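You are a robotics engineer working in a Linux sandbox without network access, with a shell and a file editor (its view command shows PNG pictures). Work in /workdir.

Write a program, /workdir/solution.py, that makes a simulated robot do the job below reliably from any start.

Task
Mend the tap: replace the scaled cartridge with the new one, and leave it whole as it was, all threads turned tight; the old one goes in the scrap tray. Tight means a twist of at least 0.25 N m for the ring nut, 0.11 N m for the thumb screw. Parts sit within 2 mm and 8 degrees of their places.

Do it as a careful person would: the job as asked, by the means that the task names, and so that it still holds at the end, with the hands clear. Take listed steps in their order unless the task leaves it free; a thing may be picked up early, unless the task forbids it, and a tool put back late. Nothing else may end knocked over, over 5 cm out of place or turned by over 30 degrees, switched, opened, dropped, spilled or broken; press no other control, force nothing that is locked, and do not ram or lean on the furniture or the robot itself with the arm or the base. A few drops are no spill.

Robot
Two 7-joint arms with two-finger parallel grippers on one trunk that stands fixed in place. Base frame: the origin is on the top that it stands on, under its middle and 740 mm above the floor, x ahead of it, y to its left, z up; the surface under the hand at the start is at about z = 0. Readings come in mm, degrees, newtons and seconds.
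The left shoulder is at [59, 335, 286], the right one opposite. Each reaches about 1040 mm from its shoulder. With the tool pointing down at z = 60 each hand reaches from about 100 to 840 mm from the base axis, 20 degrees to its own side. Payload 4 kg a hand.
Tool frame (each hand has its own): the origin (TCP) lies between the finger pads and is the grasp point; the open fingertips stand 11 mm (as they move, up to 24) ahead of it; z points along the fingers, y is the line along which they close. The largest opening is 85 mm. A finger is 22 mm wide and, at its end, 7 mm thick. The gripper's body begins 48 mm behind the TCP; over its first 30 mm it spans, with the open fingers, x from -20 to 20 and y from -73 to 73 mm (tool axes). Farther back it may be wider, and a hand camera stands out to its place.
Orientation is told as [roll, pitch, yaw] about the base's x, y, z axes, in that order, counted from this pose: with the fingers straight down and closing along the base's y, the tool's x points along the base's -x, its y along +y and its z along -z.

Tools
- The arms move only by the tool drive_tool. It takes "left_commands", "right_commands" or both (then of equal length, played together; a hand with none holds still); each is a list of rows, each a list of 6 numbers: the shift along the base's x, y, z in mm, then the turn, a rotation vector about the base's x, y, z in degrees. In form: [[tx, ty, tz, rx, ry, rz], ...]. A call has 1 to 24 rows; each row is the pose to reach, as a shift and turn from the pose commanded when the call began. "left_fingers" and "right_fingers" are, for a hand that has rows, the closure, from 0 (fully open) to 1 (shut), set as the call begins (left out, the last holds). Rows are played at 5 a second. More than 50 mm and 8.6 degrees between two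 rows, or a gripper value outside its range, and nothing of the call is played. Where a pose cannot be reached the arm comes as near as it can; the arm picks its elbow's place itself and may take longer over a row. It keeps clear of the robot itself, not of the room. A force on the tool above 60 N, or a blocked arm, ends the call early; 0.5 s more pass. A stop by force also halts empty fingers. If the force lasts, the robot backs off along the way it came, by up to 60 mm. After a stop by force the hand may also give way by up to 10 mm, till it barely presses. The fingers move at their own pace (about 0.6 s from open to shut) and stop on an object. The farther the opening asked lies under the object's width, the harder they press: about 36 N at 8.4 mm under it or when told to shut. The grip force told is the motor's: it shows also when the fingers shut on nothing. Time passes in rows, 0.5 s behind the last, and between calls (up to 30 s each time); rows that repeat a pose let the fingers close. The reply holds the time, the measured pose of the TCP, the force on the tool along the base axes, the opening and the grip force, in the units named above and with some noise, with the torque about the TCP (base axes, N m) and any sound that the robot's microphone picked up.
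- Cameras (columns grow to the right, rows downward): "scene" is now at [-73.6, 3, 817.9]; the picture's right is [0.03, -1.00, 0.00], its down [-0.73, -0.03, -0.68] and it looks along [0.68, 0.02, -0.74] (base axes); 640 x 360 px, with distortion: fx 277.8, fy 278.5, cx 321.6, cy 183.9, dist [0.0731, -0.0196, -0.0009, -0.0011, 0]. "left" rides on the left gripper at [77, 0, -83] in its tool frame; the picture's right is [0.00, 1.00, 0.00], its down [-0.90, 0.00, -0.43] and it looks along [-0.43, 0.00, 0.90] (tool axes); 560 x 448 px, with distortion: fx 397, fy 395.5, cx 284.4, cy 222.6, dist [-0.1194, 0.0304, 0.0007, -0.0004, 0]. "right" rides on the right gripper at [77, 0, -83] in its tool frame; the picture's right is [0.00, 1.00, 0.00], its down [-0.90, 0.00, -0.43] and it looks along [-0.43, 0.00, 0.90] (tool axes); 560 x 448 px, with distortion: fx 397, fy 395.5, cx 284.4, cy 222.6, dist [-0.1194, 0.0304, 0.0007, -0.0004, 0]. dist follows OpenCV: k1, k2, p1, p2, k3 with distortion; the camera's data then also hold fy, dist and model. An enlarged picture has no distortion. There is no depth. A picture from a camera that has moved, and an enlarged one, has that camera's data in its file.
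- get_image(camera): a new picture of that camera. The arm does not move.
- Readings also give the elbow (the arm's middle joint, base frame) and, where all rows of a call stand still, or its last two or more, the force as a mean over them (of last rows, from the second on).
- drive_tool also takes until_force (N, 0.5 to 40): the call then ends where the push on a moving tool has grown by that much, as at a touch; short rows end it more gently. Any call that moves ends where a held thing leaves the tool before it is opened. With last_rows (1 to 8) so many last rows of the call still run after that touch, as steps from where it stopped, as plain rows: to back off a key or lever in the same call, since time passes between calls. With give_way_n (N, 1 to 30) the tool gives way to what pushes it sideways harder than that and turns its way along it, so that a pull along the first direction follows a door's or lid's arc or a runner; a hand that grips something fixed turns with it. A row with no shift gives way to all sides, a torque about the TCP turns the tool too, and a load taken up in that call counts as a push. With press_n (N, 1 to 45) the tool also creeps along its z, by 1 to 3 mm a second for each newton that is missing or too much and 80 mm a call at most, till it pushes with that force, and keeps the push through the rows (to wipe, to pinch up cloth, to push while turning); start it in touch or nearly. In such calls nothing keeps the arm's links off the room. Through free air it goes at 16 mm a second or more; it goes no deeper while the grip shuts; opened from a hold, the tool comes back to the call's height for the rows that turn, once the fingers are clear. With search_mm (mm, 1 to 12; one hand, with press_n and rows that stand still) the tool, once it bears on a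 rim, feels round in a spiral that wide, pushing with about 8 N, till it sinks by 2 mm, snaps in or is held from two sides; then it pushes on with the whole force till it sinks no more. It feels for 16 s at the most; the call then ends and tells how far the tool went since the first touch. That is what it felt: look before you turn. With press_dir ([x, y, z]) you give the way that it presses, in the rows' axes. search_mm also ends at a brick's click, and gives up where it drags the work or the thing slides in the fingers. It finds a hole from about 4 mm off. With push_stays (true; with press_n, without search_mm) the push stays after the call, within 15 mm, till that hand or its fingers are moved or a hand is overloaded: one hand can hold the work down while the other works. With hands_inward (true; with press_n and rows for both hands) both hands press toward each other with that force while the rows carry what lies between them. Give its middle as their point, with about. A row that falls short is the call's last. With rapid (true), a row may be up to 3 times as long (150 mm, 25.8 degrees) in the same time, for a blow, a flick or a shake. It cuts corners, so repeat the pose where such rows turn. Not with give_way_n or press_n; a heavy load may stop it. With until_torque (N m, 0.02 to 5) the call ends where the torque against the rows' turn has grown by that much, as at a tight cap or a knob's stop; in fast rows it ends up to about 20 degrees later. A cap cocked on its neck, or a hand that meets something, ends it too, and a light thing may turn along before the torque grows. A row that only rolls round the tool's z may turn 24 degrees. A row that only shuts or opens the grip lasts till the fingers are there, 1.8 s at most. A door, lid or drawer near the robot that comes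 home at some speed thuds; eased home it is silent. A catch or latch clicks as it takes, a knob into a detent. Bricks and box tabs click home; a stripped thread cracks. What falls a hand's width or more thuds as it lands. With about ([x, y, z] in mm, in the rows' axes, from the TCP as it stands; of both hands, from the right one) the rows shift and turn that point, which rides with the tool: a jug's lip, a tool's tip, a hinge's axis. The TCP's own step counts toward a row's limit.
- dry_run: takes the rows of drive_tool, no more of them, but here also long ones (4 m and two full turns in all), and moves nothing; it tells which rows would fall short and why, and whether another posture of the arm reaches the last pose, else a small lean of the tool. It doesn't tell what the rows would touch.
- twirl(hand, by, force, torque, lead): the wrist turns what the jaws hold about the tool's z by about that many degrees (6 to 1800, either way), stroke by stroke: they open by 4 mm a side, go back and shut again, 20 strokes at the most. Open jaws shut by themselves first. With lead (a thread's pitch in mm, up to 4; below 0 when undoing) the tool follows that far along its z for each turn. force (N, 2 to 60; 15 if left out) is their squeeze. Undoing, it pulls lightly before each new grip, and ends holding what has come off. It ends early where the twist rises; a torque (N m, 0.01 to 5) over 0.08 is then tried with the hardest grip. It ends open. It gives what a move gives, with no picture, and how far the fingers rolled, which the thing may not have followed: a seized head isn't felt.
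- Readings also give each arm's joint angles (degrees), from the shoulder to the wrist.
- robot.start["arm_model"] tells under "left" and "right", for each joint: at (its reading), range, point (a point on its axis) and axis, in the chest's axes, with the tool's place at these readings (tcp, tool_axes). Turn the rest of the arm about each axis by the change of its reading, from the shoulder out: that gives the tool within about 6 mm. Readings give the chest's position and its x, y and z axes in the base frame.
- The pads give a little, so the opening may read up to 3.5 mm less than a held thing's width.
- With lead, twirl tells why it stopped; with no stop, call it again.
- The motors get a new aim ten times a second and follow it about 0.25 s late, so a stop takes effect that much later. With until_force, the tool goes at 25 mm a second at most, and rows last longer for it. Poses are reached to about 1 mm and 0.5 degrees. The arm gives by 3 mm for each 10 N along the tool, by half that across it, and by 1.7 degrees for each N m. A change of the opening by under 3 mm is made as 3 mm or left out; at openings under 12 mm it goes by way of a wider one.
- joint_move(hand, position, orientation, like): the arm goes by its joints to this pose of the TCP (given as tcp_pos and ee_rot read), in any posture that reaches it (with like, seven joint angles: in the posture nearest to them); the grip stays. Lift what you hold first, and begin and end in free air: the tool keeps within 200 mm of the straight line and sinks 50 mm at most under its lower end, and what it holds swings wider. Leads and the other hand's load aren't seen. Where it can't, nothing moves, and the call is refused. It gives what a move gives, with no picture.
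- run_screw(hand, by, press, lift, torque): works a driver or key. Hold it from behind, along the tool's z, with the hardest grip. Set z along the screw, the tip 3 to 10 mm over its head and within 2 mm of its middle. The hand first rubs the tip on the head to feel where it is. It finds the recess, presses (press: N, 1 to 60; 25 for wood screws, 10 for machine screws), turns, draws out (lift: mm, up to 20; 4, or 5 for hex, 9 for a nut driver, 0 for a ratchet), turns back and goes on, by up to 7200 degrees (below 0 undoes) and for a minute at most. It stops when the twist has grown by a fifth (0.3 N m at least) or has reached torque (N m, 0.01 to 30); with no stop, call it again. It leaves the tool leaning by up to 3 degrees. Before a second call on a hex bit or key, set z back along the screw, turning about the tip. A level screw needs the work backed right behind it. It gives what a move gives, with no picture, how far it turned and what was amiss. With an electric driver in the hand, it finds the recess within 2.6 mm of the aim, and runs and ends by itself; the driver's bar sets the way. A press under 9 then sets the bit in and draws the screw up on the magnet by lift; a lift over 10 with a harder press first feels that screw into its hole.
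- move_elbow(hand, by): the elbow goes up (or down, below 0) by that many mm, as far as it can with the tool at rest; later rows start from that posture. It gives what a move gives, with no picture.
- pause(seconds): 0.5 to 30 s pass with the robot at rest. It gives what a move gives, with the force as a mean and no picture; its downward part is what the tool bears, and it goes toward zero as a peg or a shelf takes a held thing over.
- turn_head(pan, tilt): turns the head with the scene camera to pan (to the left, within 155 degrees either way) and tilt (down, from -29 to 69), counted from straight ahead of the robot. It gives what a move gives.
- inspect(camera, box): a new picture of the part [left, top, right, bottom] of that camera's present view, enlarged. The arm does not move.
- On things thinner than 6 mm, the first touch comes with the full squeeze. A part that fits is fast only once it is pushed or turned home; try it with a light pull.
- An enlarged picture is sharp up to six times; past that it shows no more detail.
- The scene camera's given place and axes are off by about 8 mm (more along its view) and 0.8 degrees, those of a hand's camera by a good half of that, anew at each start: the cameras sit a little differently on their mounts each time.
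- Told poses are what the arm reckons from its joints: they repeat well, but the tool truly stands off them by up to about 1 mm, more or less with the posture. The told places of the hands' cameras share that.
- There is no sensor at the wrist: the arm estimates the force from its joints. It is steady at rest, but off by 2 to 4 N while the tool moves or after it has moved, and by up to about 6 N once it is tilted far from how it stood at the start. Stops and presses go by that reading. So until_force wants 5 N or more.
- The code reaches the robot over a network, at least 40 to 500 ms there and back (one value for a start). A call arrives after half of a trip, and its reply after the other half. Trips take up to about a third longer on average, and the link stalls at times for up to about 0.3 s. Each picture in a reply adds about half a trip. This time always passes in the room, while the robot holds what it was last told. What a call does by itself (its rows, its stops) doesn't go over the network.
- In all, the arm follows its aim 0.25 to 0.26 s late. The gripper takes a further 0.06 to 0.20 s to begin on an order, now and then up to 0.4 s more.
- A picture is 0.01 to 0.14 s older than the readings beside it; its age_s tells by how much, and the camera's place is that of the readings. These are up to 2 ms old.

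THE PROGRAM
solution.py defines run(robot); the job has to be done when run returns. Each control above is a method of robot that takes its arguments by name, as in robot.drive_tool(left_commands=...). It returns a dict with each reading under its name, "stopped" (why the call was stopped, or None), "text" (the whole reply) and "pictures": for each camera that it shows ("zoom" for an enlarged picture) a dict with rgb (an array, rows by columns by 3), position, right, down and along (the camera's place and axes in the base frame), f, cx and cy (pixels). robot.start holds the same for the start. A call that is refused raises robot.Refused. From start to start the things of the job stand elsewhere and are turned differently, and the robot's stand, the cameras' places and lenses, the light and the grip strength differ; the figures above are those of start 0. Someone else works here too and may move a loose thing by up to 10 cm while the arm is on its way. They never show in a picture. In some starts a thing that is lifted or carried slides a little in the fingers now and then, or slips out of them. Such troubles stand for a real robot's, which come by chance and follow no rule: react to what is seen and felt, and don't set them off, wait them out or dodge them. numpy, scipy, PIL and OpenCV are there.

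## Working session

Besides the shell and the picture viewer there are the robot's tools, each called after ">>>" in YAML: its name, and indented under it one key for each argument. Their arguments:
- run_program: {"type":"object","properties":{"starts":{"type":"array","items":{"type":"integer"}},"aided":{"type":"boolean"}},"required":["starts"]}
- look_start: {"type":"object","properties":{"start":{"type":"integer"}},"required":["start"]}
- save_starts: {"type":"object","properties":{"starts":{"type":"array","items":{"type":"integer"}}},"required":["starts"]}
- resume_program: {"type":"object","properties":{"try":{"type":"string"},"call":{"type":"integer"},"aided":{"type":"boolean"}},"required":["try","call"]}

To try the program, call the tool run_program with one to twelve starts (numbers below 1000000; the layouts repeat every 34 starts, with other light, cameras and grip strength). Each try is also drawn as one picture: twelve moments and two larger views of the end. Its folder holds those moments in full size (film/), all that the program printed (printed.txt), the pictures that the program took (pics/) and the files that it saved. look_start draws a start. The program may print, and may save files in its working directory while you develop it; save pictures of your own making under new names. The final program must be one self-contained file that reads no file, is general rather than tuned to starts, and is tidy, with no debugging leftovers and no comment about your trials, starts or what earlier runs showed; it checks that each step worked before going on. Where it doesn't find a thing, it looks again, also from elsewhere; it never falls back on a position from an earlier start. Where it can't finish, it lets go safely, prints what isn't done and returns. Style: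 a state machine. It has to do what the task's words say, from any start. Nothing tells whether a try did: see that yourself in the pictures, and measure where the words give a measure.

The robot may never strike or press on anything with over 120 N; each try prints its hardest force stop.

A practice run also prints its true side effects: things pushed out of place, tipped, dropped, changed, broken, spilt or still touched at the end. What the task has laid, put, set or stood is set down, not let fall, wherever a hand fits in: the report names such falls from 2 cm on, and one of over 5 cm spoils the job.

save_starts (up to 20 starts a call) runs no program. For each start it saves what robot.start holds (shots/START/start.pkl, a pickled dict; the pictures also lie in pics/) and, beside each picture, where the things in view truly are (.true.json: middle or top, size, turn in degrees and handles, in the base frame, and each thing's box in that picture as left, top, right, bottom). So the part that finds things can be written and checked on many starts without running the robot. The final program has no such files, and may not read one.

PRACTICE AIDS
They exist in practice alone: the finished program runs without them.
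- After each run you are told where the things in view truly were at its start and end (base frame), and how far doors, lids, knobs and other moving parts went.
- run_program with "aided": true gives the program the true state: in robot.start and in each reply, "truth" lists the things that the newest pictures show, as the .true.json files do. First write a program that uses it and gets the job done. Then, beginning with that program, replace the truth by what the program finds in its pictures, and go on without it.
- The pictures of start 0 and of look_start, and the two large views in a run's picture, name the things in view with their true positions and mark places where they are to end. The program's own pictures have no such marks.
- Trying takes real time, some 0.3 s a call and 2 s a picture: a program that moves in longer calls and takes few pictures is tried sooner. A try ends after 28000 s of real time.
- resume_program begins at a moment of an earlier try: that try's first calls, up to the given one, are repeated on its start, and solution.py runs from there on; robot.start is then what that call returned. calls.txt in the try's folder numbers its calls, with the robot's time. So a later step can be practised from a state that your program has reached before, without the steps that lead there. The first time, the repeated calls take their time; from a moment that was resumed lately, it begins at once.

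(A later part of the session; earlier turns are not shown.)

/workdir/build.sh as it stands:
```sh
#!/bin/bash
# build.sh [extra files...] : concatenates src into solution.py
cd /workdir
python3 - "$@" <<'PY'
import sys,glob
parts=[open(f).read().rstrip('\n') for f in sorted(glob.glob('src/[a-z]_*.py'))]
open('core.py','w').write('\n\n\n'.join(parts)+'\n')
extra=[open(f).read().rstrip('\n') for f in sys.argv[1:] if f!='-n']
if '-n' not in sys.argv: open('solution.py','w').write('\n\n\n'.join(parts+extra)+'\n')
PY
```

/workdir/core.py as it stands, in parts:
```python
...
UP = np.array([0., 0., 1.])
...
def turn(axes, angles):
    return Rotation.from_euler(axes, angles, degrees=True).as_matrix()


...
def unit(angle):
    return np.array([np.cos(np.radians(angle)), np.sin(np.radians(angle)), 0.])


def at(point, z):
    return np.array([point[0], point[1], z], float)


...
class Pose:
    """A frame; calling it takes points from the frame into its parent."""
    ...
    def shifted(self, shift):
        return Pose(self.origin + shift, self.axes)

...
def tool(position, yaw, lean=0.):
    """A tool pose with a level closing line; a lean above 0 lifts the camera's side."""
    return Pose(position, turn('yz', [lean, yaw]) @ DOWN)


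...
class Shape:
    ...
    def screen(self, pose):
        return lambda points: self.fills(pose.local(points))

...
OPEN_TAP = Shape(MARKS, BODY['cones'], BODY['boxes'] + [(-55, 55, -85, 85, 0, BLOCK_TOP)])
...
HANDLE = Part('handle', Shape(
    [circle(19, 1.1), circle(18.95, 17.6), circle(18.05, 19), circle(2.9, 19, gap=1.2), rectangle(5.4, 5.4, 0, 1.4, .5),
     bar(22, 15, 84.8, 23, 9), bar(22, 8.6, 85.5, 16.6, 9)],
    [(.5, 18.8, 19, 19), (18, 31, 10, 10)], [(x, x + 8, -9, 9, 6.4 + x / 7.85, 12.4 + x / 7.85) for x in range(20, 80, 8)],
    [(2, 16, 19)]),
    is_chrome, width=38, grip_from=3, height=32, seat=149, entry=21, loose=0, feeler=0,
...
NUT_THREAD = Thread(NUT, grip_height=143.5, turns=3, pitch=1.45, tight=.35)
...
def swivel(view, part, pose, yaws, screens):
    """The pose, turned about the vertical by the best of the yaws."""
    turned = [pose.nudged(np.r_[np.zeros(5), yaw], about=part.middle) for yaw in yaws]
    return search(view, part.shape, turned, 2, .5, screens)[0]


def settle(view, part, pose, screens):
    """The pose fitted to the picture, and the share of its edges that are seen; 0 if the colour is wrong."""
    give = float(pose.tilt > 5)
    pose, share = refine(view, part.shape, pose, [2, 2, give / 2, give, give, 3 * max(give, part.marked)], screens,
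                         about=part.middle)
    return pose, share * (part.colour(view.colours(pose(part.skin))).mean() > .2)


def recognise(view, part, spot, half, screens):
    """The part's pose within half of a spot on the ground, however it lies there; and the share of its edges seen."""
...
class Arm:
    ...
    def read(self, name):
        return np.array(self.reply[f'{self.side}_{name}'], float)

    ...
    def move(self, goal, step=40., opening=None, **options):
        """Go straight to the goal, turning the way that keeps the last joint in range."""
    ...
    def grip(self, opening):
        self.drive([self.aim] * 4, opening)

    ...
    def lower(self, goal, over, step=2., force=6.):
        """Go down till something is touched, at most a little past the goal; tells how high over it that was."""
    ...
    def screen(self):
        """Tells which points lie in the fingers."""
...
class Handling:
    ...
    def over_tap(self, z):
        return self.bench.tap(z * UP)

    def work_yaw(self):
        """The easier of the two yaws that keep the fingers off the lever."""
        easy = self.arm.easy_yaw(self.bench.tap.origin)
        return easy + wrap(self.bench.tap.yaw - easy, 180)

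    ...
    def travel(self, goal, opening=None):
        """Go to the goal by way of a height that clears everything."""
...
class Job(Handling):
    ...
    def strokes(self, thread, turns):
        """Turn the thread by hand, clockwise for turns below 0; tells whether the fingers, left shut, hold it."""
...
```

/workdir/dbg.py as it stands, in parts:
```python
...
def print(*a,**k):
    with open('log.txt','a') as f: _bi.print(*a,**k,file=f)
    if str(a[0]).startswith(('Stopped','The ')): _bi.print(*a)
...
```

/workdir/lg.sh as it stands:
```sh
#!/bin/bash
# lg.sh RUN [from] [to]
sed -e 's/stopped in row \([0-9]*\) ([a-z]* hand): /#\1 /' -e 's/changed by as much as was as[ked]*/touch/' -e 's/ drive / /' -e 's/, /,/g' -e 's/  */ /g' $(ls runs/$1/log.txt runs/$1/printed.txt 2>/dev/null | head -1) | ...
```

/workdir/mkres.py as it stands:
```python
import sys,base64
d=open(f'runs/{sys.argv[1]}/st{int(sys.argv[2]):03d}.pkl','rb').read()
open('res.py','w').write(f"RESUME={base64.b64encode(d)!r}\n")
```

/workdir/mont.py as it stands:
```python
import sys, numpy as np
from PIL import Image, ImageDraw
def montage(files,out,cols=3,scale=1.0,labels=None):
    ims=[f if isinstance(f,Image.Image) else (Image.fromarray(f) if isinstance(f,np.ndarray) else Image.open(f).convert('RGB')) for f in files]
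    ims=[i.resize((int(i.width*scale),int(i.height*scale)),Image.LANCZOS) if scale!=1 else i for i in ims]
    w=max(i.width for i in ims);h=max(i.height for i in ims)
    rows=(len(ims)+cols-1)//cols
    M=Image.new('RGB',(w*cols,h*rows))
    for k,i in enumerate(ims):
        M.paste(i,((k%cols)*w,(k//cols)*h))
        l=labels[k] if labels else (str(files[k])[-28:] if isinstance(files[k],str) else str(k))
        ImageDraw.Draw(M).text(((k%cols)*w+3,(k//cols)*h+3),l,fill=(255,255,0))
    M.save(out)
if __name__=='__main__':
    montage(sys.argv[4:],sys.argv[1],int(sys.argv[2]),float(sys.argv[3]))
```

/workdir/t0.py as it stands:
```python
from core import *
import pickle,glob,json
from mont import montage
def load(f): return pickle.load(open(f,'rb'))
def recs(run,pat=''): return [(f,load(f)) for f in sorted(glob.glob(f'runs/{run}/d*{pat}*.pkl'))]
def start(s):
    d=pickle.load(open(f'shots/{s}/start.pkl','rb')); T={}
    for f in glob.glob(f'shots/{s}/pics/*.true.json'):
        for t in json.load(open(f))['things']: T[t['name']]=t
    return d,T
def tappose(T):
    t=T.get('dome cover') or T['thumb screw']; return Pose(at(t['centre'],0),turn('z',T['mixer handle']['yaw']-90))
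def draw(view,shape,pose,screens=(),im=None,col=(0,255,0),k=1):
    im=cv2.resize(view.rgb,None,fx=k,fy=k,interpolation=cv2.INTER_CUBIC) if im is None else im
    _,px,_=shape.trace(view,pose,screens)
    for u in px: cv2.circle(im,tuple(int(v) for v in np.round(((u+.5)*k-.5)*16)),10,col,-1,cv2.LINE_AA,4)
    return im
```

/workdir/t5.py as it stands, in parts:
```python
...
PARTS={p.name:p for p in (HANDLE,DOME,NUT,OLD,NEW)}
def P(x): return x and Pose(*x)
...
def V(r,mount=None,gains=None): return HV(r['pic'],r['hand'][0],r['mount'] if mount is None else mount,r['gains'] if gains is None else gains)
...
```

```bash
cd /workdir && ./lg.sh 031_start6 'take off the dome' | head -50; echo; ./lg.sh 031_start1 'take off the dome' 'unscrew the ring' | head -50;  ./lg.sh 031_start1 'fetch the handle' | head -40
```

```text
== take off the dome cover c79 t204 j[21.0,33.0,-8.0,112.0,7.0,35.0,57.0]
 close True 50.4 36.5 [-140.1,10.0] ([-2.06,0.0,26.55],[-129.9,10.0,180.0])
 [221] p[497.8,26.9,169.6] r[-0.2,10.0,-140.1] F[-0.5,0.6,-3.4] w50.4 heard: pop 
== park the dome cover c86 t223 j[39.0,33.0,-0.0,83.0,-0.0,55.0,1.0]
 [228] p[543.2,-167.9,236.0] r[0.2,10.3,-140.0] F[-2.4,0.1,-0.3] w33.3 #7 the held thing left the tool; heard: thud
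stopped 
== recover the dome cover c88 t228 j[15.0,24.0,-1.0,90.0,-4.0,56.0,26.0]
== fetch the dome cover c89 t230 j[16.0,24.0,-1.0,90.0,-4.0,56.0,26.0]
 locate dome cover [547.3,-218.2,-0.4] y0.0 t0.0 0.27
 strays [[438.0,-376.0,-0.0],[543.0,-218.0,-0.0]]
 identify [543.0,-218.0,-0.0] [547.3,-216.9,29.7] y179.2 t179.6 [0.38,0.27,0.66] true None
 identify [547.0,-217.0,-0.0] [547.3,-216.7,29.6] y175.8 t179.7 [0.45,0.32,0.69] true None
 [246] p[568.0,-212.7,235.3] r[0.3,-28.3,-168.8] F[-0.6,0.3,-0.9] w75.3 OUT OF REACH
 sight [547.8,-216.0,30.2] y10.7 t180.0 [0.73] true None
 sight [547.9,-216.1,30.7] y10.7 t179.9 [0.79] true None
 close True 50.7 37.0 [-169.3,-32.0] ([-6.36,-0.0,4.5],[-0.3,31.9,-0.0])
== stand up the dome cover c104 t258 j[12.0,71.0,-1.0,37.0,0.0,105.0,-2.0]
 [261] p[570.1,-211.6,195.8] r[-0.1,-31.7,-169.2] F[-0.2,0.4,-2.4] w50.7 OUT OF REACH
 [262] p[569.4,-212.2,199.9] r[-0.1,-31.3,-169.3] F[-0.9,0.6,-3.0] w50.7 OUT OF REACH
 [268] p[540.2,-220.5,340.9] r[-0.1,-20.4,-168.9] F[-1.4,1.0,0.8] w50.7 OUT OF REACH
 UNTANGLE [14.0,43.0,4.0,40.0,-3.0,118.0,0.0]
 [269] p[541.0,-220.9,342.1] r[-0.1,-20.4,-168.9] F[-0.8,1.9,0.1] w50.7 OUT OF REACH
 [270] p[548.2,-218.4,315.8] r[-0.3,-22.4,-168.9] F[-1.1,0.5,-1.0] w50.7 OUT OF REACH
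Stopped: the arm did not get through (out of reach). Not done: park the dome cover; unscrew the ring nut; take off the ring nut; park the ring nut; take off the scaled cartridge; scrap the s
 held [-6.25,-0.06,4.34] [-0.3,32.1,-0.5] => [561.6,-158.8,65.0] y131.2 t89.8 [0.8,0.67] true [575.0,-151.0,65.0] y-60.0 t90
 [289] p[561.3,-159.3,33.3] r[0.5,58.1,-149.0] F[-0.6,-1.8,2.3] w50.4 #11 touch 
 sight [561.5,-159.5,25.6] y-140.8 t89.9 [0.72] true [575.0,-151.0,25.0] y-60.0 t90
END {'new cartridge': '[422.0,114.0,36.0] y79.0 t0','mixer handle': '[426.0,-134.5,13.0] y0.0 t0','ring nut': '[500.0,30.0,128.0] y0.0 t0','dome cover': '[575.0,-151.0,25.0] y-60.0 t90','thu

== take off the dome cover c78 t182 j[19.0,43.0,-11.0,90.0,14.0,49.0,55.0]
 close True 50.4 44.2 [-149.9,24.9] ([-6.24,0.0,27.31],[-120.0,24.9,180.0])
 [198] p[594.5,26.9,171.1] r[0.1,24.9,-149.9] F[-1.6,1.7,0.0] w50.4 heard: pop 
== park the dome cover c85 t199 j[36.0,34.0,2.0,84.0,1.0,36.0,-5.0]
 [206] p[639.8,-167.9,66.9] r[0.0,24.8,-149.9] F[-1.8,1.7,2.1] w1.2 #6 the held thing left the tool; 
== recover the dome cover c90 t206 j[7.0,43.0,-7.0,99.0,-12.0,15.0,30.0]
== fetch the dome cover c91 t208 j[7.0,43.0,-7.0,99.0,-12.0,15.0,30.0]
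 locate dome cover [552.8,-219.0,-0.4] y0.0 t0.0 0.26
 strays [[464.0,-20.0,-0.0],[527.0,-375.0,-0.0],[557.0,-230.0,-0.0]]
 identify [557.0,-230.0,-0.0] [557.8,-217.0,30.2] y-179.8 t179.4 [0.29,0.3,0.53,0.29,0.44,0.53] true [558.0,-217.0,15.0] y-108.0 t180
 identify [558.0,-217.0,-0.0] [557.8,-217.1,30.4] y-178.1 t179.3 [0.37,0.29,0.63] true [558.0,-217.0,15.0] y-108.0 t180
 sight [557.8,-217.2,29.8] y-28.0 t179.8 [0.59] true [558.0,-217.0,15.0] y-108.0 t180
 sight [557.0,-216.4,28.8] y-35.0 t178.5 [0.67] true [558.0,-217.0,15.0] y-108.0 t180
 close True 50.0 44.7 [-208.1,-32.0] ([-6.68,0.0,5.65],[6.9,33.4,0.0])
== stand up the dome cover c107 t240 j[5.0,66.0,8.0,48.0,-21.0,96.0,-24.0]
 held [-6.78,0.05,5.83] [6.9,33.7,0.1] => [631.9,-202.9,63.8] y-124.1 t89.5 [0.7,0.71] true [644.0,-210.0,65.0] y-120.0 t91
 [258] p[630.7,-201.9,33.5] r[-0.1,56.7,149.9] F[-2.2,2.0,1.9] w50.0 #13 touch 
 sight [630.3,-200.6,25.0] y146.5 t89.9 [0.64] true [644.0,-208.0,25.0] y-120.0 t90
 close True 50.8 45.1 [-210.4,-31.9] ([-2.58,-0.0,16.45],[179.9,58.0,-180.0])
== stand up the dome cover c121 t267 j[-4.0,82.0,-43.0,24.0,21.0,104.0,-43.0]
== park the dome cover c121 t267 j[-4.0,82.0,-43.0,24.0,21.0,104.0,-43.0]
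 held [-3.04,-0.44,16.72] [179.9,58.7,179.3] => [674.7,-178.8,38.1] y179.5 t0.7 [0.54,0.53] true [675.0,-179.0,54.0] y-98.0 t3
 [287] p[662.8,-180.2,20.2] r[0.0,59.2,-179.4] F[-2.1,3.0,1.4] w50.8 #8 touch 
 [288] p[662.5,-179.9,20.3] r[0.0,58.7,-179.4] F[-3.2,3.6,2.6] w50.8 #4 touch 
 sight [675.0,-176.8,-0.4] y-179.9 t0.0 [0.57] true [675.0,-177.0,15.0] y-95.0 t0
== fetch the handle c319 t697 j[29.0,54.0,-16.0,40.0,13.0,88.0,51.0]
 locate handle [529.7,-132.8,-0.4] y-89.4 t0.0 0.27
 strays [[447.0,-381.0,-0.0],[492.0,-368.0,-0.0],[525.0,-165.0,-0.0]]
 identify [525.0,-165.0,-0.0] [527.6,-134.7,19.7] y-104.9 t177.7 [0.51,0.52,0.43,0.49,0.49,0.42,0.34,0.37,0.45,0.53,0.52,0.5] true [527.4,-135.1,13.0] y-11.0 t0
 sight None [0.22] true [527.4,-135.1,13.0] y-11.0 t0
== fetch the handle c328 t731 j[-3.0,41.0,6.0,115.0,-66.0,42.0,-39.0]
 locate handle [527.6,-134.7,-0.4] y-104.9 t0.0 0.38
 strays [[492.0,-368.0,-0.0],[526.0,-165.0,-0.0]]
 identify [528.0,-135.0,-0.0] [527.1,-134.7,19.6] y-104.8 t177.3 [0.48,0.51,0.41,0.43,0.52,0.48,0.31,0.36,0.47,0.52,0.53,0.48] true [527.4,-135.1,13.0] y-11.0 t0
 sight None [0.26] true [527.4,-135.1,13.0] y-11.0 t0
== fetch the handle c338 t767 j[-3.0,40.0,7.0,115.0,-66.0,42.0,-40.0]
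 locate handle [529.1,-134.7,-0.4] y-104.8 t0.0 0.38
 strays [[484.0,-368.0,-0.0],[526.0,-165.0,-0.0]]
 identify [529.0,-135.0,-0.0] [527.6,-134.7,19.8] y-104.8 t177.4 [0.47,0.5,0.42,0.42,0.5,0.5,0.3,0.38,0.42,0.5,0.52,0.49] true [527.4,-135.1,13.0] y-11.0 t0
 sight None [0.22] true [527.4,-135.1,13.0] y-11.0 t0
== fetch the handle c348 t803 j[-3.0,40.0,6.0,115.0,-66.0,42.0,-40.0]
 locate handle [527.6,-134.7,-0.4] y-104.8 t0.0 0.36
 strays [[302.0,-76.0,-0.0],[489.0,-368.0,-0.0],[525.0,-165.0,-0.0]]
 identify [528.0,-135.0,-0.0] [527.4,-134.7,19.7] y-104.9 t177.5 [0.48,0.51,0.41,0.44,0.5,0.5,0.32,0.36,0.45,0.51,0.51,0.5] true [527.4,-135.1,13.0] y-11.0 t0
 sight None [0.23] true [527.4,-135.1,13.0] y-11.0 t0
== fetch the handle c358 t840 j[-3.0,40.0,6.0,115.0,-66.0,42.0,-39.0]
 locate handle [529.4,-132.7,-0.4] y-104.9 t0.0 0.36
 strays [[493.0,-368.0,-0.0],[526.0,-165.0,-0.0]]
 identify [529.0,-133.0,-0.0] [527.5,-134.6,19.7] y-104.7 t176.7 [0.45,0.5,0.4,0.42,0.5,0.48,0.34,0.37,0.41,0.5,0.51,0.54] true [527.4,-135.1,13.0] y-11.0 t0
 sight None [0.23] true [527.4,-135.1,13.0] y-11.0 t0
== fetch the handle c368 t876 j[-3.0,40.0,5.0,115.0,-64.0,41.0,-42.0]
 locate handle [529.5,-134.6,-0.4] y-104.7 t0.0 0.4
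 strays [[253.0,-78.0,-0.0],[437.0,-387.0,-0.0],[491.0,-369.0,-0.0],[526.0,-165.0,-0.0]]
 identify [530.0,-135.0,-0.0] [527.6,-134.8,19.7] y-104.7 t176.5 [0.47,0.51,0.42,0.46,0.5,0.47,0.36,0.38,0.44,0.51,0.53,0.54] true [527.4,-135.1,13.0] y-11.0 t0
 sight None [0.2] true [527.4,-135.1,13.0] y-11.0 t0
== fetch the handle c378 t912 j[-3.0,40.0,6.0,114.0,-64.0,41.0,-42.0]
 locate handle [527.6,-134.8,-0.4] y-104.7 t0.0 0.38
 strays [[298.0,-77.0,-0.0],[495.0,-367.0,-0.0],[525.0,-166.0,-0.0]]
 identify [528.0,-135.0,-0.0] [527.5,-134.8,19.6] y-104.8 t177.0 [0.48,0.51,0.41,0.45,0.53,0.5,0.37,0.38,0.43,0.52,0.52,0.55] true [527.4,-135.1,13.0] y-11.0 t0
 sight None [0.22] true [527.4,-135.1,13.0] y-11.0 t0
== fetch the handle c388 t948 j[-3.0,40.0,6.0,115.0,-65.0,41.0,-41.0]
 locate handle [529.5,-134.8,-0.4] y-104.8 t0.0 0.37
 strays [[494.0,-369.0,-0.0],[525.0,-165.0,-0.0]]
 identify [530.0,-135.0,-0.0] [527.7,-134.9,19.8] y-104.8 t176.9 [0.49,0.51,0.43,0.45,0.52,0.46,0.35,0.37,0.46,0.52,0.51,0.54] true [527.4,-135.1,13.0] y-11.0 t0
 sight None [0.23] true [527.4,-135.1,13.0] y-11.0 t0
```

```bash
cd /workdir && cat t5.py u3.py u5.py; python3 - <<'E'
import pickle,glob
for f in sorted(glob.glob('runs/031_start1/d*.pkl'))[-32:]:
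    d=pickle.load(open(f,'rb')); print(f[-8:-4],d['state'],d['kind'],d['hand'][0].round())
E
```

```text
from t0 import *
import sys,time
np.set_printoptions(suppress=True,linewidth=200)
PARTS={p.name:p for p in (HANDLE,DOME,NUT,OLD,NEW)}
def P(x): return x and Pose(*x)
def HV(pic,pos,mount=np.zeros(6),gains=np.ones(3)):
    hand=Pose(pos,np.array([pic[n] for n in('right','down','along')]).T@CAMERA.axes.T)
    return View(dict(pic,position=hand(CAMERA.origin)),hand,mount,gains)
def V(r,mount=None,gains=None): return HV(r['pic'],r['hand'][0],r['mount'] if mount is None else mount,r['gains'] if gains is None else gains)
def screen(hand,opening):
    class A: pose=hand
    A.opening=opening; return Arm.screen(A)
from t5 import *
PARTS['thumb screw']=SCREW; PARTS['mixer handle']=HANDLE
def tcentre(part,pose): return pose({SCREW:[0,0,5],HANDLE:[33.3,0,12.5]}.get(part,part.middle))
def test(run,k,name,half=24):
    r=load(f'runs/{run}/d{k:03d}.pkl'); v=V(r); part=PARTS[name]; t=r['truth'][name]; tap=P(r['tap'])
    sc=[screen(v.hand,r['width']),OPEN_TAP.screen(tap)]
    t0=time.time(); pose,sh=recognise(v,part,at(t['centre'],tap.z),48 if part is HANDLE else half,sc)
    print(run,k,name,'share %.2f'%sh,'tilt %.0f/%d'%(pose.tilt,t['tilt']),'err',(tcentre(part,pose)-t['centre']).round(1),'%.1fs'%(time.time()-t0))
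    c=v.project(pose(part.middle) if part is not HANDLE else tcentre(part,pose)); h=int((60 if part is HANDLE else part.radius+6)*v.scale(pose.origin)); k_=max(1,200//h+1)
    im=np.pad(draw(v,part.shape,pose,sc,k=k_),((900,900),(900,900),(0,0))); c=(c*k_+900).astype(int); h*=k_
    return cv2.resize(im[c[1]-h:c[1]+h,c[0]-h:c[0]+h],(400,400),interpolation=cv2.INTER_AREA)
if __name__=='__main__':
  ims=[test(*a) for a in [('029_start4',47,'new cartridge'),('029_start4',48,'ring nut'),('029_start4',49,'dome cover'),('029_start4',50,'mixer handle'),('029_start4',51,'thumb screw'),('030_start4',54,'ring nut'),('030_start4',54,'dome cover'),('030_start4',54,'mixer handle')]]
  montage(ims,'o.png',4,1)
# all recorded zooms with truth: recognise vs truth
from u3 import *
from multiprocessing import Pool
def one(a):
    f,name=a; r=load(f); v=V(r); part=PARTS[name]; t=r['truth'][name]; tap=P(r['tap'])
    sc=[screen(v.hand,r['width']),OPEN_TAP.screen(tap)]
    t0=time.time(); pose,sh=recognise(v,part,at(tcentre(part,Pose([0,0,0]))*0+t['centre'],tap.z),48 if part is HANDLE else 24,sc)
    e=(tcentre(part,pose)-t['centre']); dy=wrap(pose.yaw+90*(part is HANDLE)-t['yaw'],part.period) if part.marked and t['tilt']<20 else 0
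    return f"{f[5:]} {name[:6]} {sh:.2f} t{pose.tilt:.0f}/{t['tilt']} e{e.round(1)} dy{dy:.1f} {time.time()-t0:.0f}s"
if __name__=='__main__':
    jobs=[]
    for run in sys.argv[1:]:
        prev=None
        for f,r in recs(run):
            if r['state'].startswith('fetch') and r['kind']=='inspect' and prev['kind']=='get_image':
                name=r['state'][10:]; name={'handle':'mixer handle'}.get(name,name)
                if name in r['truth']: jobs.append((f,name))
            prev=r
    with Pool(4) as p:
        for o in p.map(one,jobs): print(o)
d045 fetch the dome cover get_image [ 709. -186.  236.]
d046 fetch the dome cover inspect [ 709. -186.  236.]
d047 fetch the dome cover inspect [ 674. -176.   70.]
d048 fetch the dome cover inspect [ 676. -177.   24.]
d049 put on the dome cover inspect [600.  30. 236.]
d050 push home the dome cover inspect [600.  30. 213.]
d051 fetch the handle get_image [ 556. -117.  236.]
d052 fetch the handle inspect [ 556. -117.  236.]
d053 fetch the handle inspect [ 506. -216.   63.]
d054 fetch the handle get_image [ 558. -117.  236.]
d055 fetch the handle inspect [ 558. -117.  236.]
d056 fetch the handle inspect [ 506. -216.   64.]
d057 fetch the handle get_image [ 558. -117.  236.]
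d058 fetch the handle inspect [ 558. -117.  236.]
d059 fetch the handle inspect [ 506. -216.   64.]
d060 fetch the handle get_image [ 558. -117.  236.]
d061 fetch the handle inspect [ 558. -117.  236.]
d062 fetch the handle inspect [ 506. -216.   63.]
d063 fetch the handle get_image [ 558. -117.  236.]
d064 fetch the handle inspect [ 558. -117.  236.]
d065 fetch the handle inspect [ 507. -216.   65.]
d066 fetch the handle get_image [ 558. -117.  236.]
d067 fetch the handle inspect [ 558. -117.  236.]
d068 fetch the handle inspect [ 506. -215.   65.]
d069 fetch the handle get_image [ 558. -118.  236.]
d070 fetch the handle inspect [ 558. -118.  236.]
d071 fetch the handle inspect [ 506. -216.   64.]
d072 fetch the handle get_image [ 558. -118.  236.]
d073 fetch the handle inspect [ 558. -118.  236.]
d074 fetch the handle inspect [ 506. -216.   65.]
d075 fetch the handle get_image [ 506. -216.  281.]
d076 fetch the handle get_image [ 506. -216.  281.]
```

```bash
cd /workdir && sed -n '96,150p' runs/031_start9/calls.txt | cut -c1-200 | tail -22
```

```text
128 364.7 s drive_tool
129 368.5 s drive_tool
130 372.4 s drive_tool
131 376.3 s drive_tool
132 380.2 s drive_tool
133 382.4 s drive_tool
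134 384.3 s drive_tool
135 386.3 s drive_tool
136 390.2 s drive_tool
137 394.1 s drive_tool
138 398.2 s drive_tool
139 402.1 s drive_tool
140 406.0 s drive_tool
141 410.2 s drive_tool
142 414.1 s drive_tool
143 417.9 s drive_tool
144 419.9 s drive_tool
145 421.7 s drive_tool
146 423.7 s drive_tool
147 425.7 s pause
148 426.3 s get_image
149 427.0 s get_image
```

```bash
cd /workdir && cat t0.py; cat > v1.py <<'E'
from u3 import *
ims=[]
for k in (52,53):
    r=load(f'runs/031_start1/d{k:03d}.pkl'); v=V(r); tap=P(r['tap'])
    sc=[screen(v.hand,r['width']),OPEN_TAP.screen(tap)]
    pose=Pose([527.4,-135.1,tap.z],turn('z',-101))
    pose,sh=settle(v,HANDLE,swivel(v,HANDLE,pose,range(-6,7,2),sc),sc); print(pose.origin,pose.yaw,sh)
    ims+=[v.rgb,draw(v,HANDLE.shape,pose,sc,k=1)]
montage(ims,'o.png',2,1)
E
python3 v1.py
```

```text
from core import *
import pickle,glob,json
from mont import montage
def load(f): return pickle.load(open(f,'rb'))
def recs(run,pat=''): return [(f,load(f)) for f in sorted(glob.glob(f'runs/{run}/d*{pat}*.pkl'))]
def start(s):
    d=pickle.load(open(f'shots/{s}/start.pkl','rb')); T={}
    for f in glob.glob(f'shots/{s}/pics/*.true.json'):
        for t in json.load(open(f))['things']: T[t['name']]=t
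    return d,T
def tappose(T):
    t=T.get('dome cover') or T['thumb screw']; return Pose(at(t['centre'],0),turn('z',T['mixer handle']['yaw']-90))
def draw(view,shape,pose,screens=(),im=None,col=(0,255,0),k=1):
    im=cv2.resize(view.rgb,None,fx=k,fy=k,interpolation=cv2.INTER_CUBIC) if im is None else im
    _,px,_=shape.trace(view,pose,screens)
    for u in px: cv2.circle(im,tuple(int(v) for v in np.round(((u+.5)*k-.5)*16)),10,col,-1,cv2.LINE_AA,4)
    return im
[ 527.46566977 -134.85272938   -0.4       ] -101.63224352675022 0.5052012697107281
[ 527.82377096 -133.64231758   -0.4       ] -100.52113396481484 0.5767562524722729
```

View /workdir/o.png

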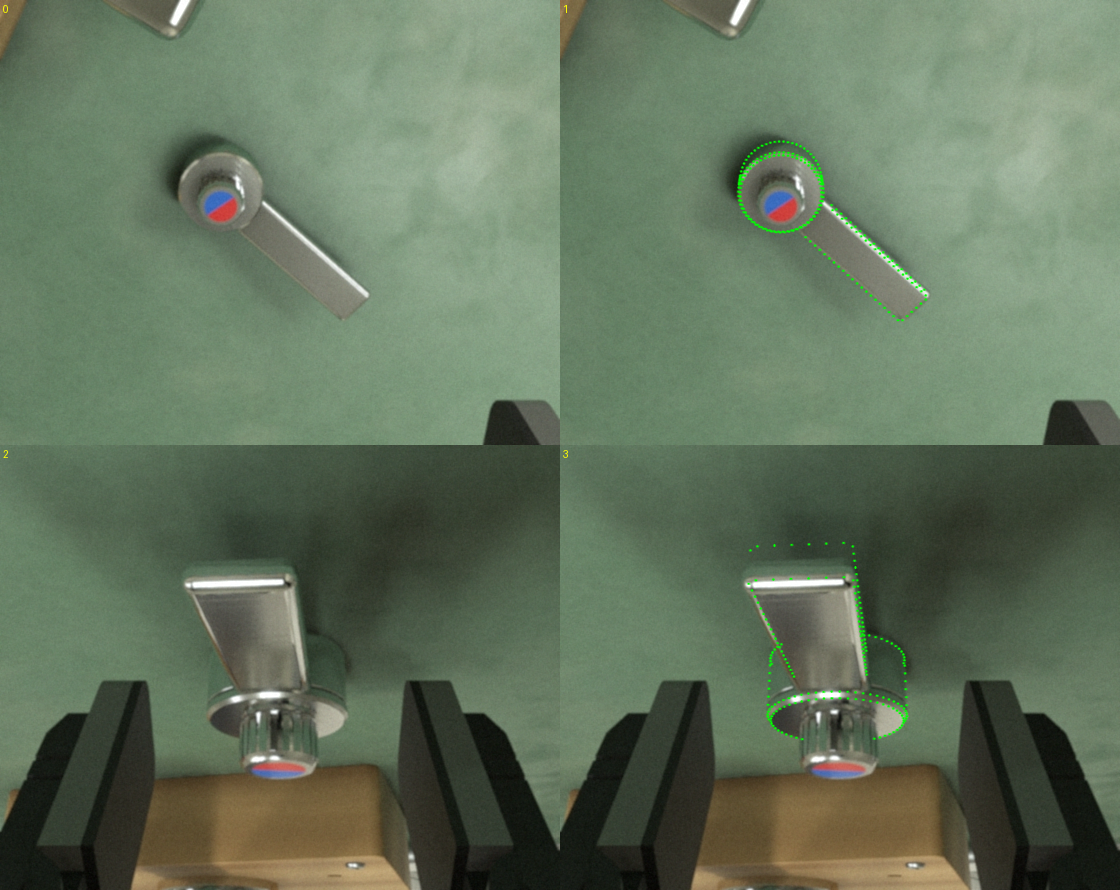

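```bash
cd /workdir && python3 mkres.py 031_start9 95 && cat > exp.py <<'E'
VERBOSE=True; DUMP=False; WATCH=('ring nut',)
def EXPERIMENT(j):
    arm=j.arm; thread=NUT_THREAD; width=44
    global VERBOSE,WATCH
    VERBOSE=False; WATCH=()
    j.travel(tool(j.over_tap(thread.grip_height + 30), j.work_yaw()), width + 12)
    for turns in (2.4,.75):
        VERBOSE=False
        j.strokes(thread,turns)
        VERBOSE=True
        for dz,step in ((3.5,1),(5,1),(6,2)):
            rest,height=arm.aim,arm.pose.z; print('rest',rest.z,height,arm.read('wrist_force'))
            arm.move(rest.shifted(dz*UP),step,until_force=9)
            arm.lower(rest,0,1,5)
    arm.grip(70)
E
./build.sh dbg.py res.py exp.py
```

```text
(no output)
```

>>> resume_program:
  try: "031_start9"
  call: 95
  aided: true

```text
start 9: the program ran to its end; ended at 371 s after 40 calls; force stops 0; side effects: none; picture: runs/032_start9/film.png
truly, at the start (base frame, mm): new cartridge middle [458.0, 87.0, 36.0], turned -100.0 degrees; mixer handle middle [600.0, -3.0, 162.0], turned 0.0 degrees; dome cover middle [600.0, 30.0, 131.0], turned 0.0 degrees; thumb screw middle [600.0, 30.0, 169.0], turned 0.0 degrees; scrap top [890.0, 0.0, 4.0], turned 0.0 degrees; cartridge holder middle [385.0, 0.0, 9.0], turned 0.0 degrees
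truly, at the end (base frame, mm): new cartridge middle [458.0, 87.0, 36.0], turned -100.0 degrees; mixer handle middle [525.0, -169.0, 13.0], turned 1.0 degrees; ring nut middle [600.0, 30.0, 133.0], turned 159.0 degrees; dome cover middle [645.0, -166.0, 15.0], turned -2.0 degrees; thumb screw middle [525.0, -135.0, 20.0], turned 60.0 degrees; scaled cartridge middle [600.0, 30.0, 129.0], turned 0.0 degrees; scrap top [890.0, 0.0, 4.0], turned 0.0 degrees; cartridge holder middle [385.0, 0.0, 9.0], turned 0.0 degrees; scrap tray middle [890.0, 0.0, 15.0], turned 0.0 degrees; tap leaflet middle [663.0, 351.0, 133.0], turned -1.0 degrees
detours: []
```

```bash
cd /workdir && ./lg.sh 032_start9 | head -40; diff <(grep -A14 'def unscrew' src_025/g_job.py) <(grep -A16 'def unscrew' src/g_job.py)
```

```text
rest 142.69999999999996 143.7 [4.5 3. 3.3]
 [322] p[598.8,31.4,143.7] r[0.1,0.3,-77.0] F[6.4,4.2,-2.5] w43.7 
 [324] p[598.8,31.4,143.7] r[0.1,0.3,-77.0] F[5.1,3.1,2.9] w43.7 
rest 142.69999999999996 143.7 [5.1 3.1 2.9]
 [326] p[598.8,31.4,143.8] r[0.1,0.3,-77.0] F[7.0,4.5,-4.0] w43.7 
 [329] p[598.8,31.3,143.7] r[0.0,0.4,-77.0] F[5.4,3.0,3.1] w43.7 
rest 142.69999999999996 143.7 [5.4 3. 3.1]
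 [330] p[598.8,31.3,143.7] r[0.0,0.4,-77.0] F[7.6,4.9,-5.2] w43.7 
 [334] p[598.9,31.3,143.7] r[0.0,0.4,-77.0] F[2.4,-0.5,1.2] w43.7 #8 touch 
rest 142.78999999999996 143.0 [ 1.5 3.6 -0.1]
 [354] p[598.9,30.7,144.4] r[0.2,0.0,-77.0] F[2.9,4.2,-3.1] w43.7 
 [356] p[598.6,30.8,142.8] r[-0.3,0.1,-77.1] F[2.2,4.0,-0.3] w43.7 
rest 142.79299999999998 142.8 [ 2.2 4. -0.3]
 [358] p[598.8,30.5,145.4] r[-0.3,0.2,-77.2] F[2.1,3.1,-2.7] w43.7 
 [360] p[598.9,30.3,142.8] r[-0.3,0.2,-77.2] F[2.5,3.8,-1.2] w43.7 
rest 142.7951 142.8 [ 2.5 3.8 -1.2]
 [362] p[598.9,30.0,148.4] r[0.1,-0.2,-77.4] F[2.2,1.7,-3.4] w43.7 
 [365] p[598.9,30.8,142.6] r[0.0,-0.1,-77.4] F[0.2,1.9,-0.9] w43.7 #7 touch 
 [367] p[598.9,30.8,142.7] r[0.0,-0.1,-77.4] F[0.0,1.5,-0.8] w69.9 
 [369] pause p[598.9,30.8,142.6] r[0.0,-0.1,-77.4] F[0.0,1.5,-0.7] w69.9 
END {'new cartridge': '[458.0,87.0,36.0] y-100.0 t0','mixer handle': '[524.4,-135.5,13.0] y1.0 t0','ring nut': '[600.0,30.0,133.0] y159.0 t0','dome cover': '[645.0,-166.0,15.0] y-2.0 t0','th
3,4c3,4
<         arm, centre = self.arm, self.over_tap(thread.grip_height)
<         self.travel(tool(centre + 30 * UP, self.work_yaw()), thread.width + 12)
---
>         arm, width = self.arm, thread.part.width
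>         self.travel(tool(self.over_tap(thread.grip_height + 30), self.work_yaw()), width + 12)
6,10c6,11
<             self.strokes(thread, turns)
<             rest = arm.aim
<             arm.move(rest.shifted(6 * UP), 1.5, until_force=9)
<             free = arm.pose.z > rest.z + 4 and arm.grips(thread.width) and abs(arm.read('wrist_force')[2]) < 6
<             arm.lower(rest, 1, 1, 5)
---
>             if not self.strokes(thread, turns):
>                 raise Stuck(f'the {thread.name} is not between the fingers')
>             rest, height = arm.aim, arm.pose.z
>             arm.move(rest.shifted(3.5 * UP), 1, until_force=9)
>             free = arm.pose.z > height + 2.3 and abs(arm.read('wrist_force')[2]) < 6
>             arm.lower(rest, 0, 1, 5)
12c13
<                 arm.grip(thread.width + MARGIN)
---
>                 arm.grip(width + MARGIN)
15a17
>     def take_off(self, part):
```

```bash
cd /workdir && for r in runs/02[45]_* runs/031_*; do echo -n "$r: "; grep '^== ' $r/log.txt | awk '{for(i=1;i<=NF;i++) if($i ~ /^c[0-9]+$/) c=substr($i,2); if(prev ~ /unscrew/) printf "%d ", c-pc; prev=$0; pc=c}'; echo; done; ./lg.sh 025_start8 'unscrew the thumb' 'take off the dome'; sed -n 50,62p runs/025_start8/calls.txt
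```

```text
runs/024_start0: 
runs/024_start2: 
runs/024_start26: 
runs/024_start5: 
runs/025_start1: 31 26 
runs/025_start15: 
runs/025_start20: 30 26 
runs/025_start21: 30 26 
runs/025_start27: 31 26 
runs/025_start29: 31 26 
runs/025_start33: 30 
runs/025_start4: 30 26 
runs/025_start6: 31 27 
runs/025_start7: 31 26 
runs/025_start8: 30 26 
runs/025_start9: 30 
runs/031_start1: 31 26 
runs/031_start15: 37 26 
runs/031_start21: 30 
runs/031_start33: 30 26 
runs/031_start6: 30 
runs/031_start8: 55 40 
runs/031_start9: 31 
== unscrew the thumb screw c26 t42 j[32.0,53.0,-6.0,41.0,5.0,86.0,54.0]
 [149] p[600.6,29.7,195.7] r[0.1,0.4,-77.5] F[-1.6,2.0,0.8] w20.1 #8 touch 
 [151] p[600.6,29.7,195.8] r[0.1,0.4,-77.5] F[1.0,1.0,0.5] w44.4 heard: thud 
== take off the handle c56 t151 j[19.0,61.0,-53.0,42.0,44.0,90.0,51.0]
 close True 38.1 33.5 [-90.2,0.0] ([-0.19,0.0,25.6],[-179.9,0.0,180.0])
== park the handle c64 t166 j[32.0,53.0,-6.0,42.0,5.0,85.0,54.0]
 held [-0.61,-0.0,26.05] [179.4,0.8,-179.9] => [660.8,-150.9,209.9] y-120.5 t1.0 [0.57,0.56] true [660.8,-150.0,220.0] y-30.0 t4
 [178] p[661.3,-150.2,27.9] r[-0.2,0.8,-119.4] F[-0.4,0.8,1.9] w38.1 #11 touch 
 sight [661.4,-149.4,0.4] y-120.1 t0.0 [0.59] true [661.2,-148.7,13.0] y-29.0 t0
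50 133.7 s drive_tool
51 137.3 s drive_tool
52 140.9 s drive_tool
53 144.6 s drive_tool
54 146.5 s drive_tool
55 149.0 s drive_tool
56 150.9 s drive_tool
57 152.3 s drive_tool
58 154.8 s move_elbow
59 156.1 s drive_tool
60 157.2 s drive_tool
61 160.1 s drive_tool
62 162.1 s drive_toolgrep: runs/024_start0/log.txt: No such file or directory
grep: runs/024_start2/log.txt: No such file or directory
grep: runs/024_start26/log.txt: No such file or directory
grep: runs/024_start5/log.txt: No such file or directory
```

```bash
cd /workdir && cat > v2.py <<'E'
# shares of every rest, from the top view, hover view
from u3 import *
import core
from multiprocessing import Pool
def one(a):
    f,name,k=a; r=load(f); v=V(r); part=PARTS[name]; t=r['truth'][name]; tap=P(r['tap'])
    sc=[screen(v.hand,r['width']),OPEN_TAP.screen(tap)]
    out=[]; old=core.settle
    def s(*a):
        o=old(*a); out.append(o[1]); return o
    core.settle=s; core.SURE=0
    c=np.array(t['centre'],float)
    if part is HANDLE: c=c-33.3*unit(t['yaw']-90)
    recognise(v,part,at(c,tap.z),10,sc); core.settle=old
    return name,k,t['tilt'],np.round(out,2),f[5:]
if __name__=='__main__':
    jobs=[]
    for run in sys.argv[1:]:
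        prev=None
        for f,r in recs(run):
            if r['state'].startswith('fetch') and r['kind']=='inspect':
                name=r['state'][10:]; name={'handle':'mixer handle'}.get(name,name)
                z=r['hand'][0][2]; k='top' if z>200 else 'hover' if prev['hand'][0][2]>200 else 'close'
                if name in r['truth'] and k!='close' and r['truth'][name]['centre'][2]>0: jobs.append((f,name,k))
            prev=r
    with Pool(2) as p: res=p.map(one,jobs)
    import itertools
    for key,g in itertools.groupby(sorted(res,key=lambda o:(o[0],o[1],o[2]//45)),key=lambda o:(o[0],o[1],o[2]//45)):
        print(key,' '.join('/'.join('%d'%(100*x) for x in o[3]) for o in g))
E
./build.sh -n; time python3 v2.py 031_start1 031_start8 031_start15 031_start33 025_start4 025_start20 025_start27 025_start29 025_start7 025_start21
```

```text
('dome cover', 'hover', 0) 57/22/24 62/19/26 71/20/31 81/22/36 65/23/25 68/23/27 65/21/23 71/24/34 74/20/35 65/22/25
('dome cover', 'hover', 4) 31/21/62
('dome cover', 'top', 0) 65/24/31 64/20/32 72/21/33 78/21/28 60/19/28 67/21/30 66/22/32 72/21/35 73/18/20 60/20/28
('dome cover', 'top', 4) 28/28/54 36/28/63
('mixer handle', 'hover', 0) 60/31 56/30 57/31 56/31 57/33 57/30 62/34 56/32 69/57 67/48 72/55 74/54 64/47 59/42 71/54 60/45 70/53
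('mixer handle', 'top', 0) 51/52 48/51 47/51 48/51 48/49 47/51 49/51 48/51 55/48 68/52 83/68 64/59 63/51 65/51 75/56 70/56 63/56
('new cartridge', 'hover', 0) 78/26 73/24 73/13 83/32 81/40 78/13 69/19 77/18 70/19 82/17
('new cartridge', 'top', 0) 76/25 80/21 77/18 85/0 81/25 80/27 76/27 83/0 79/27 83/19
('ring nut', 'hover', 0) 72/18/51 79/17/53 87/30/53 86/28/46 83/25/55 0/0/22 72/18/54 84/28/48 0/0/0 84/19/49 91/20/54 91/27/54 88/26/48 81/19/56
('ring nut', 'top', 0) 71/22/46 81/22/50 85/28/47 83/26/46 81/21/51 81/26/50 78/23/52 86/28/48 87/26/47 87/30/50 91/26/52 90/30/52 89/33/51 88/30/51
real	1m35.484s
user	3m4.725s
sys	0m0.524s
```

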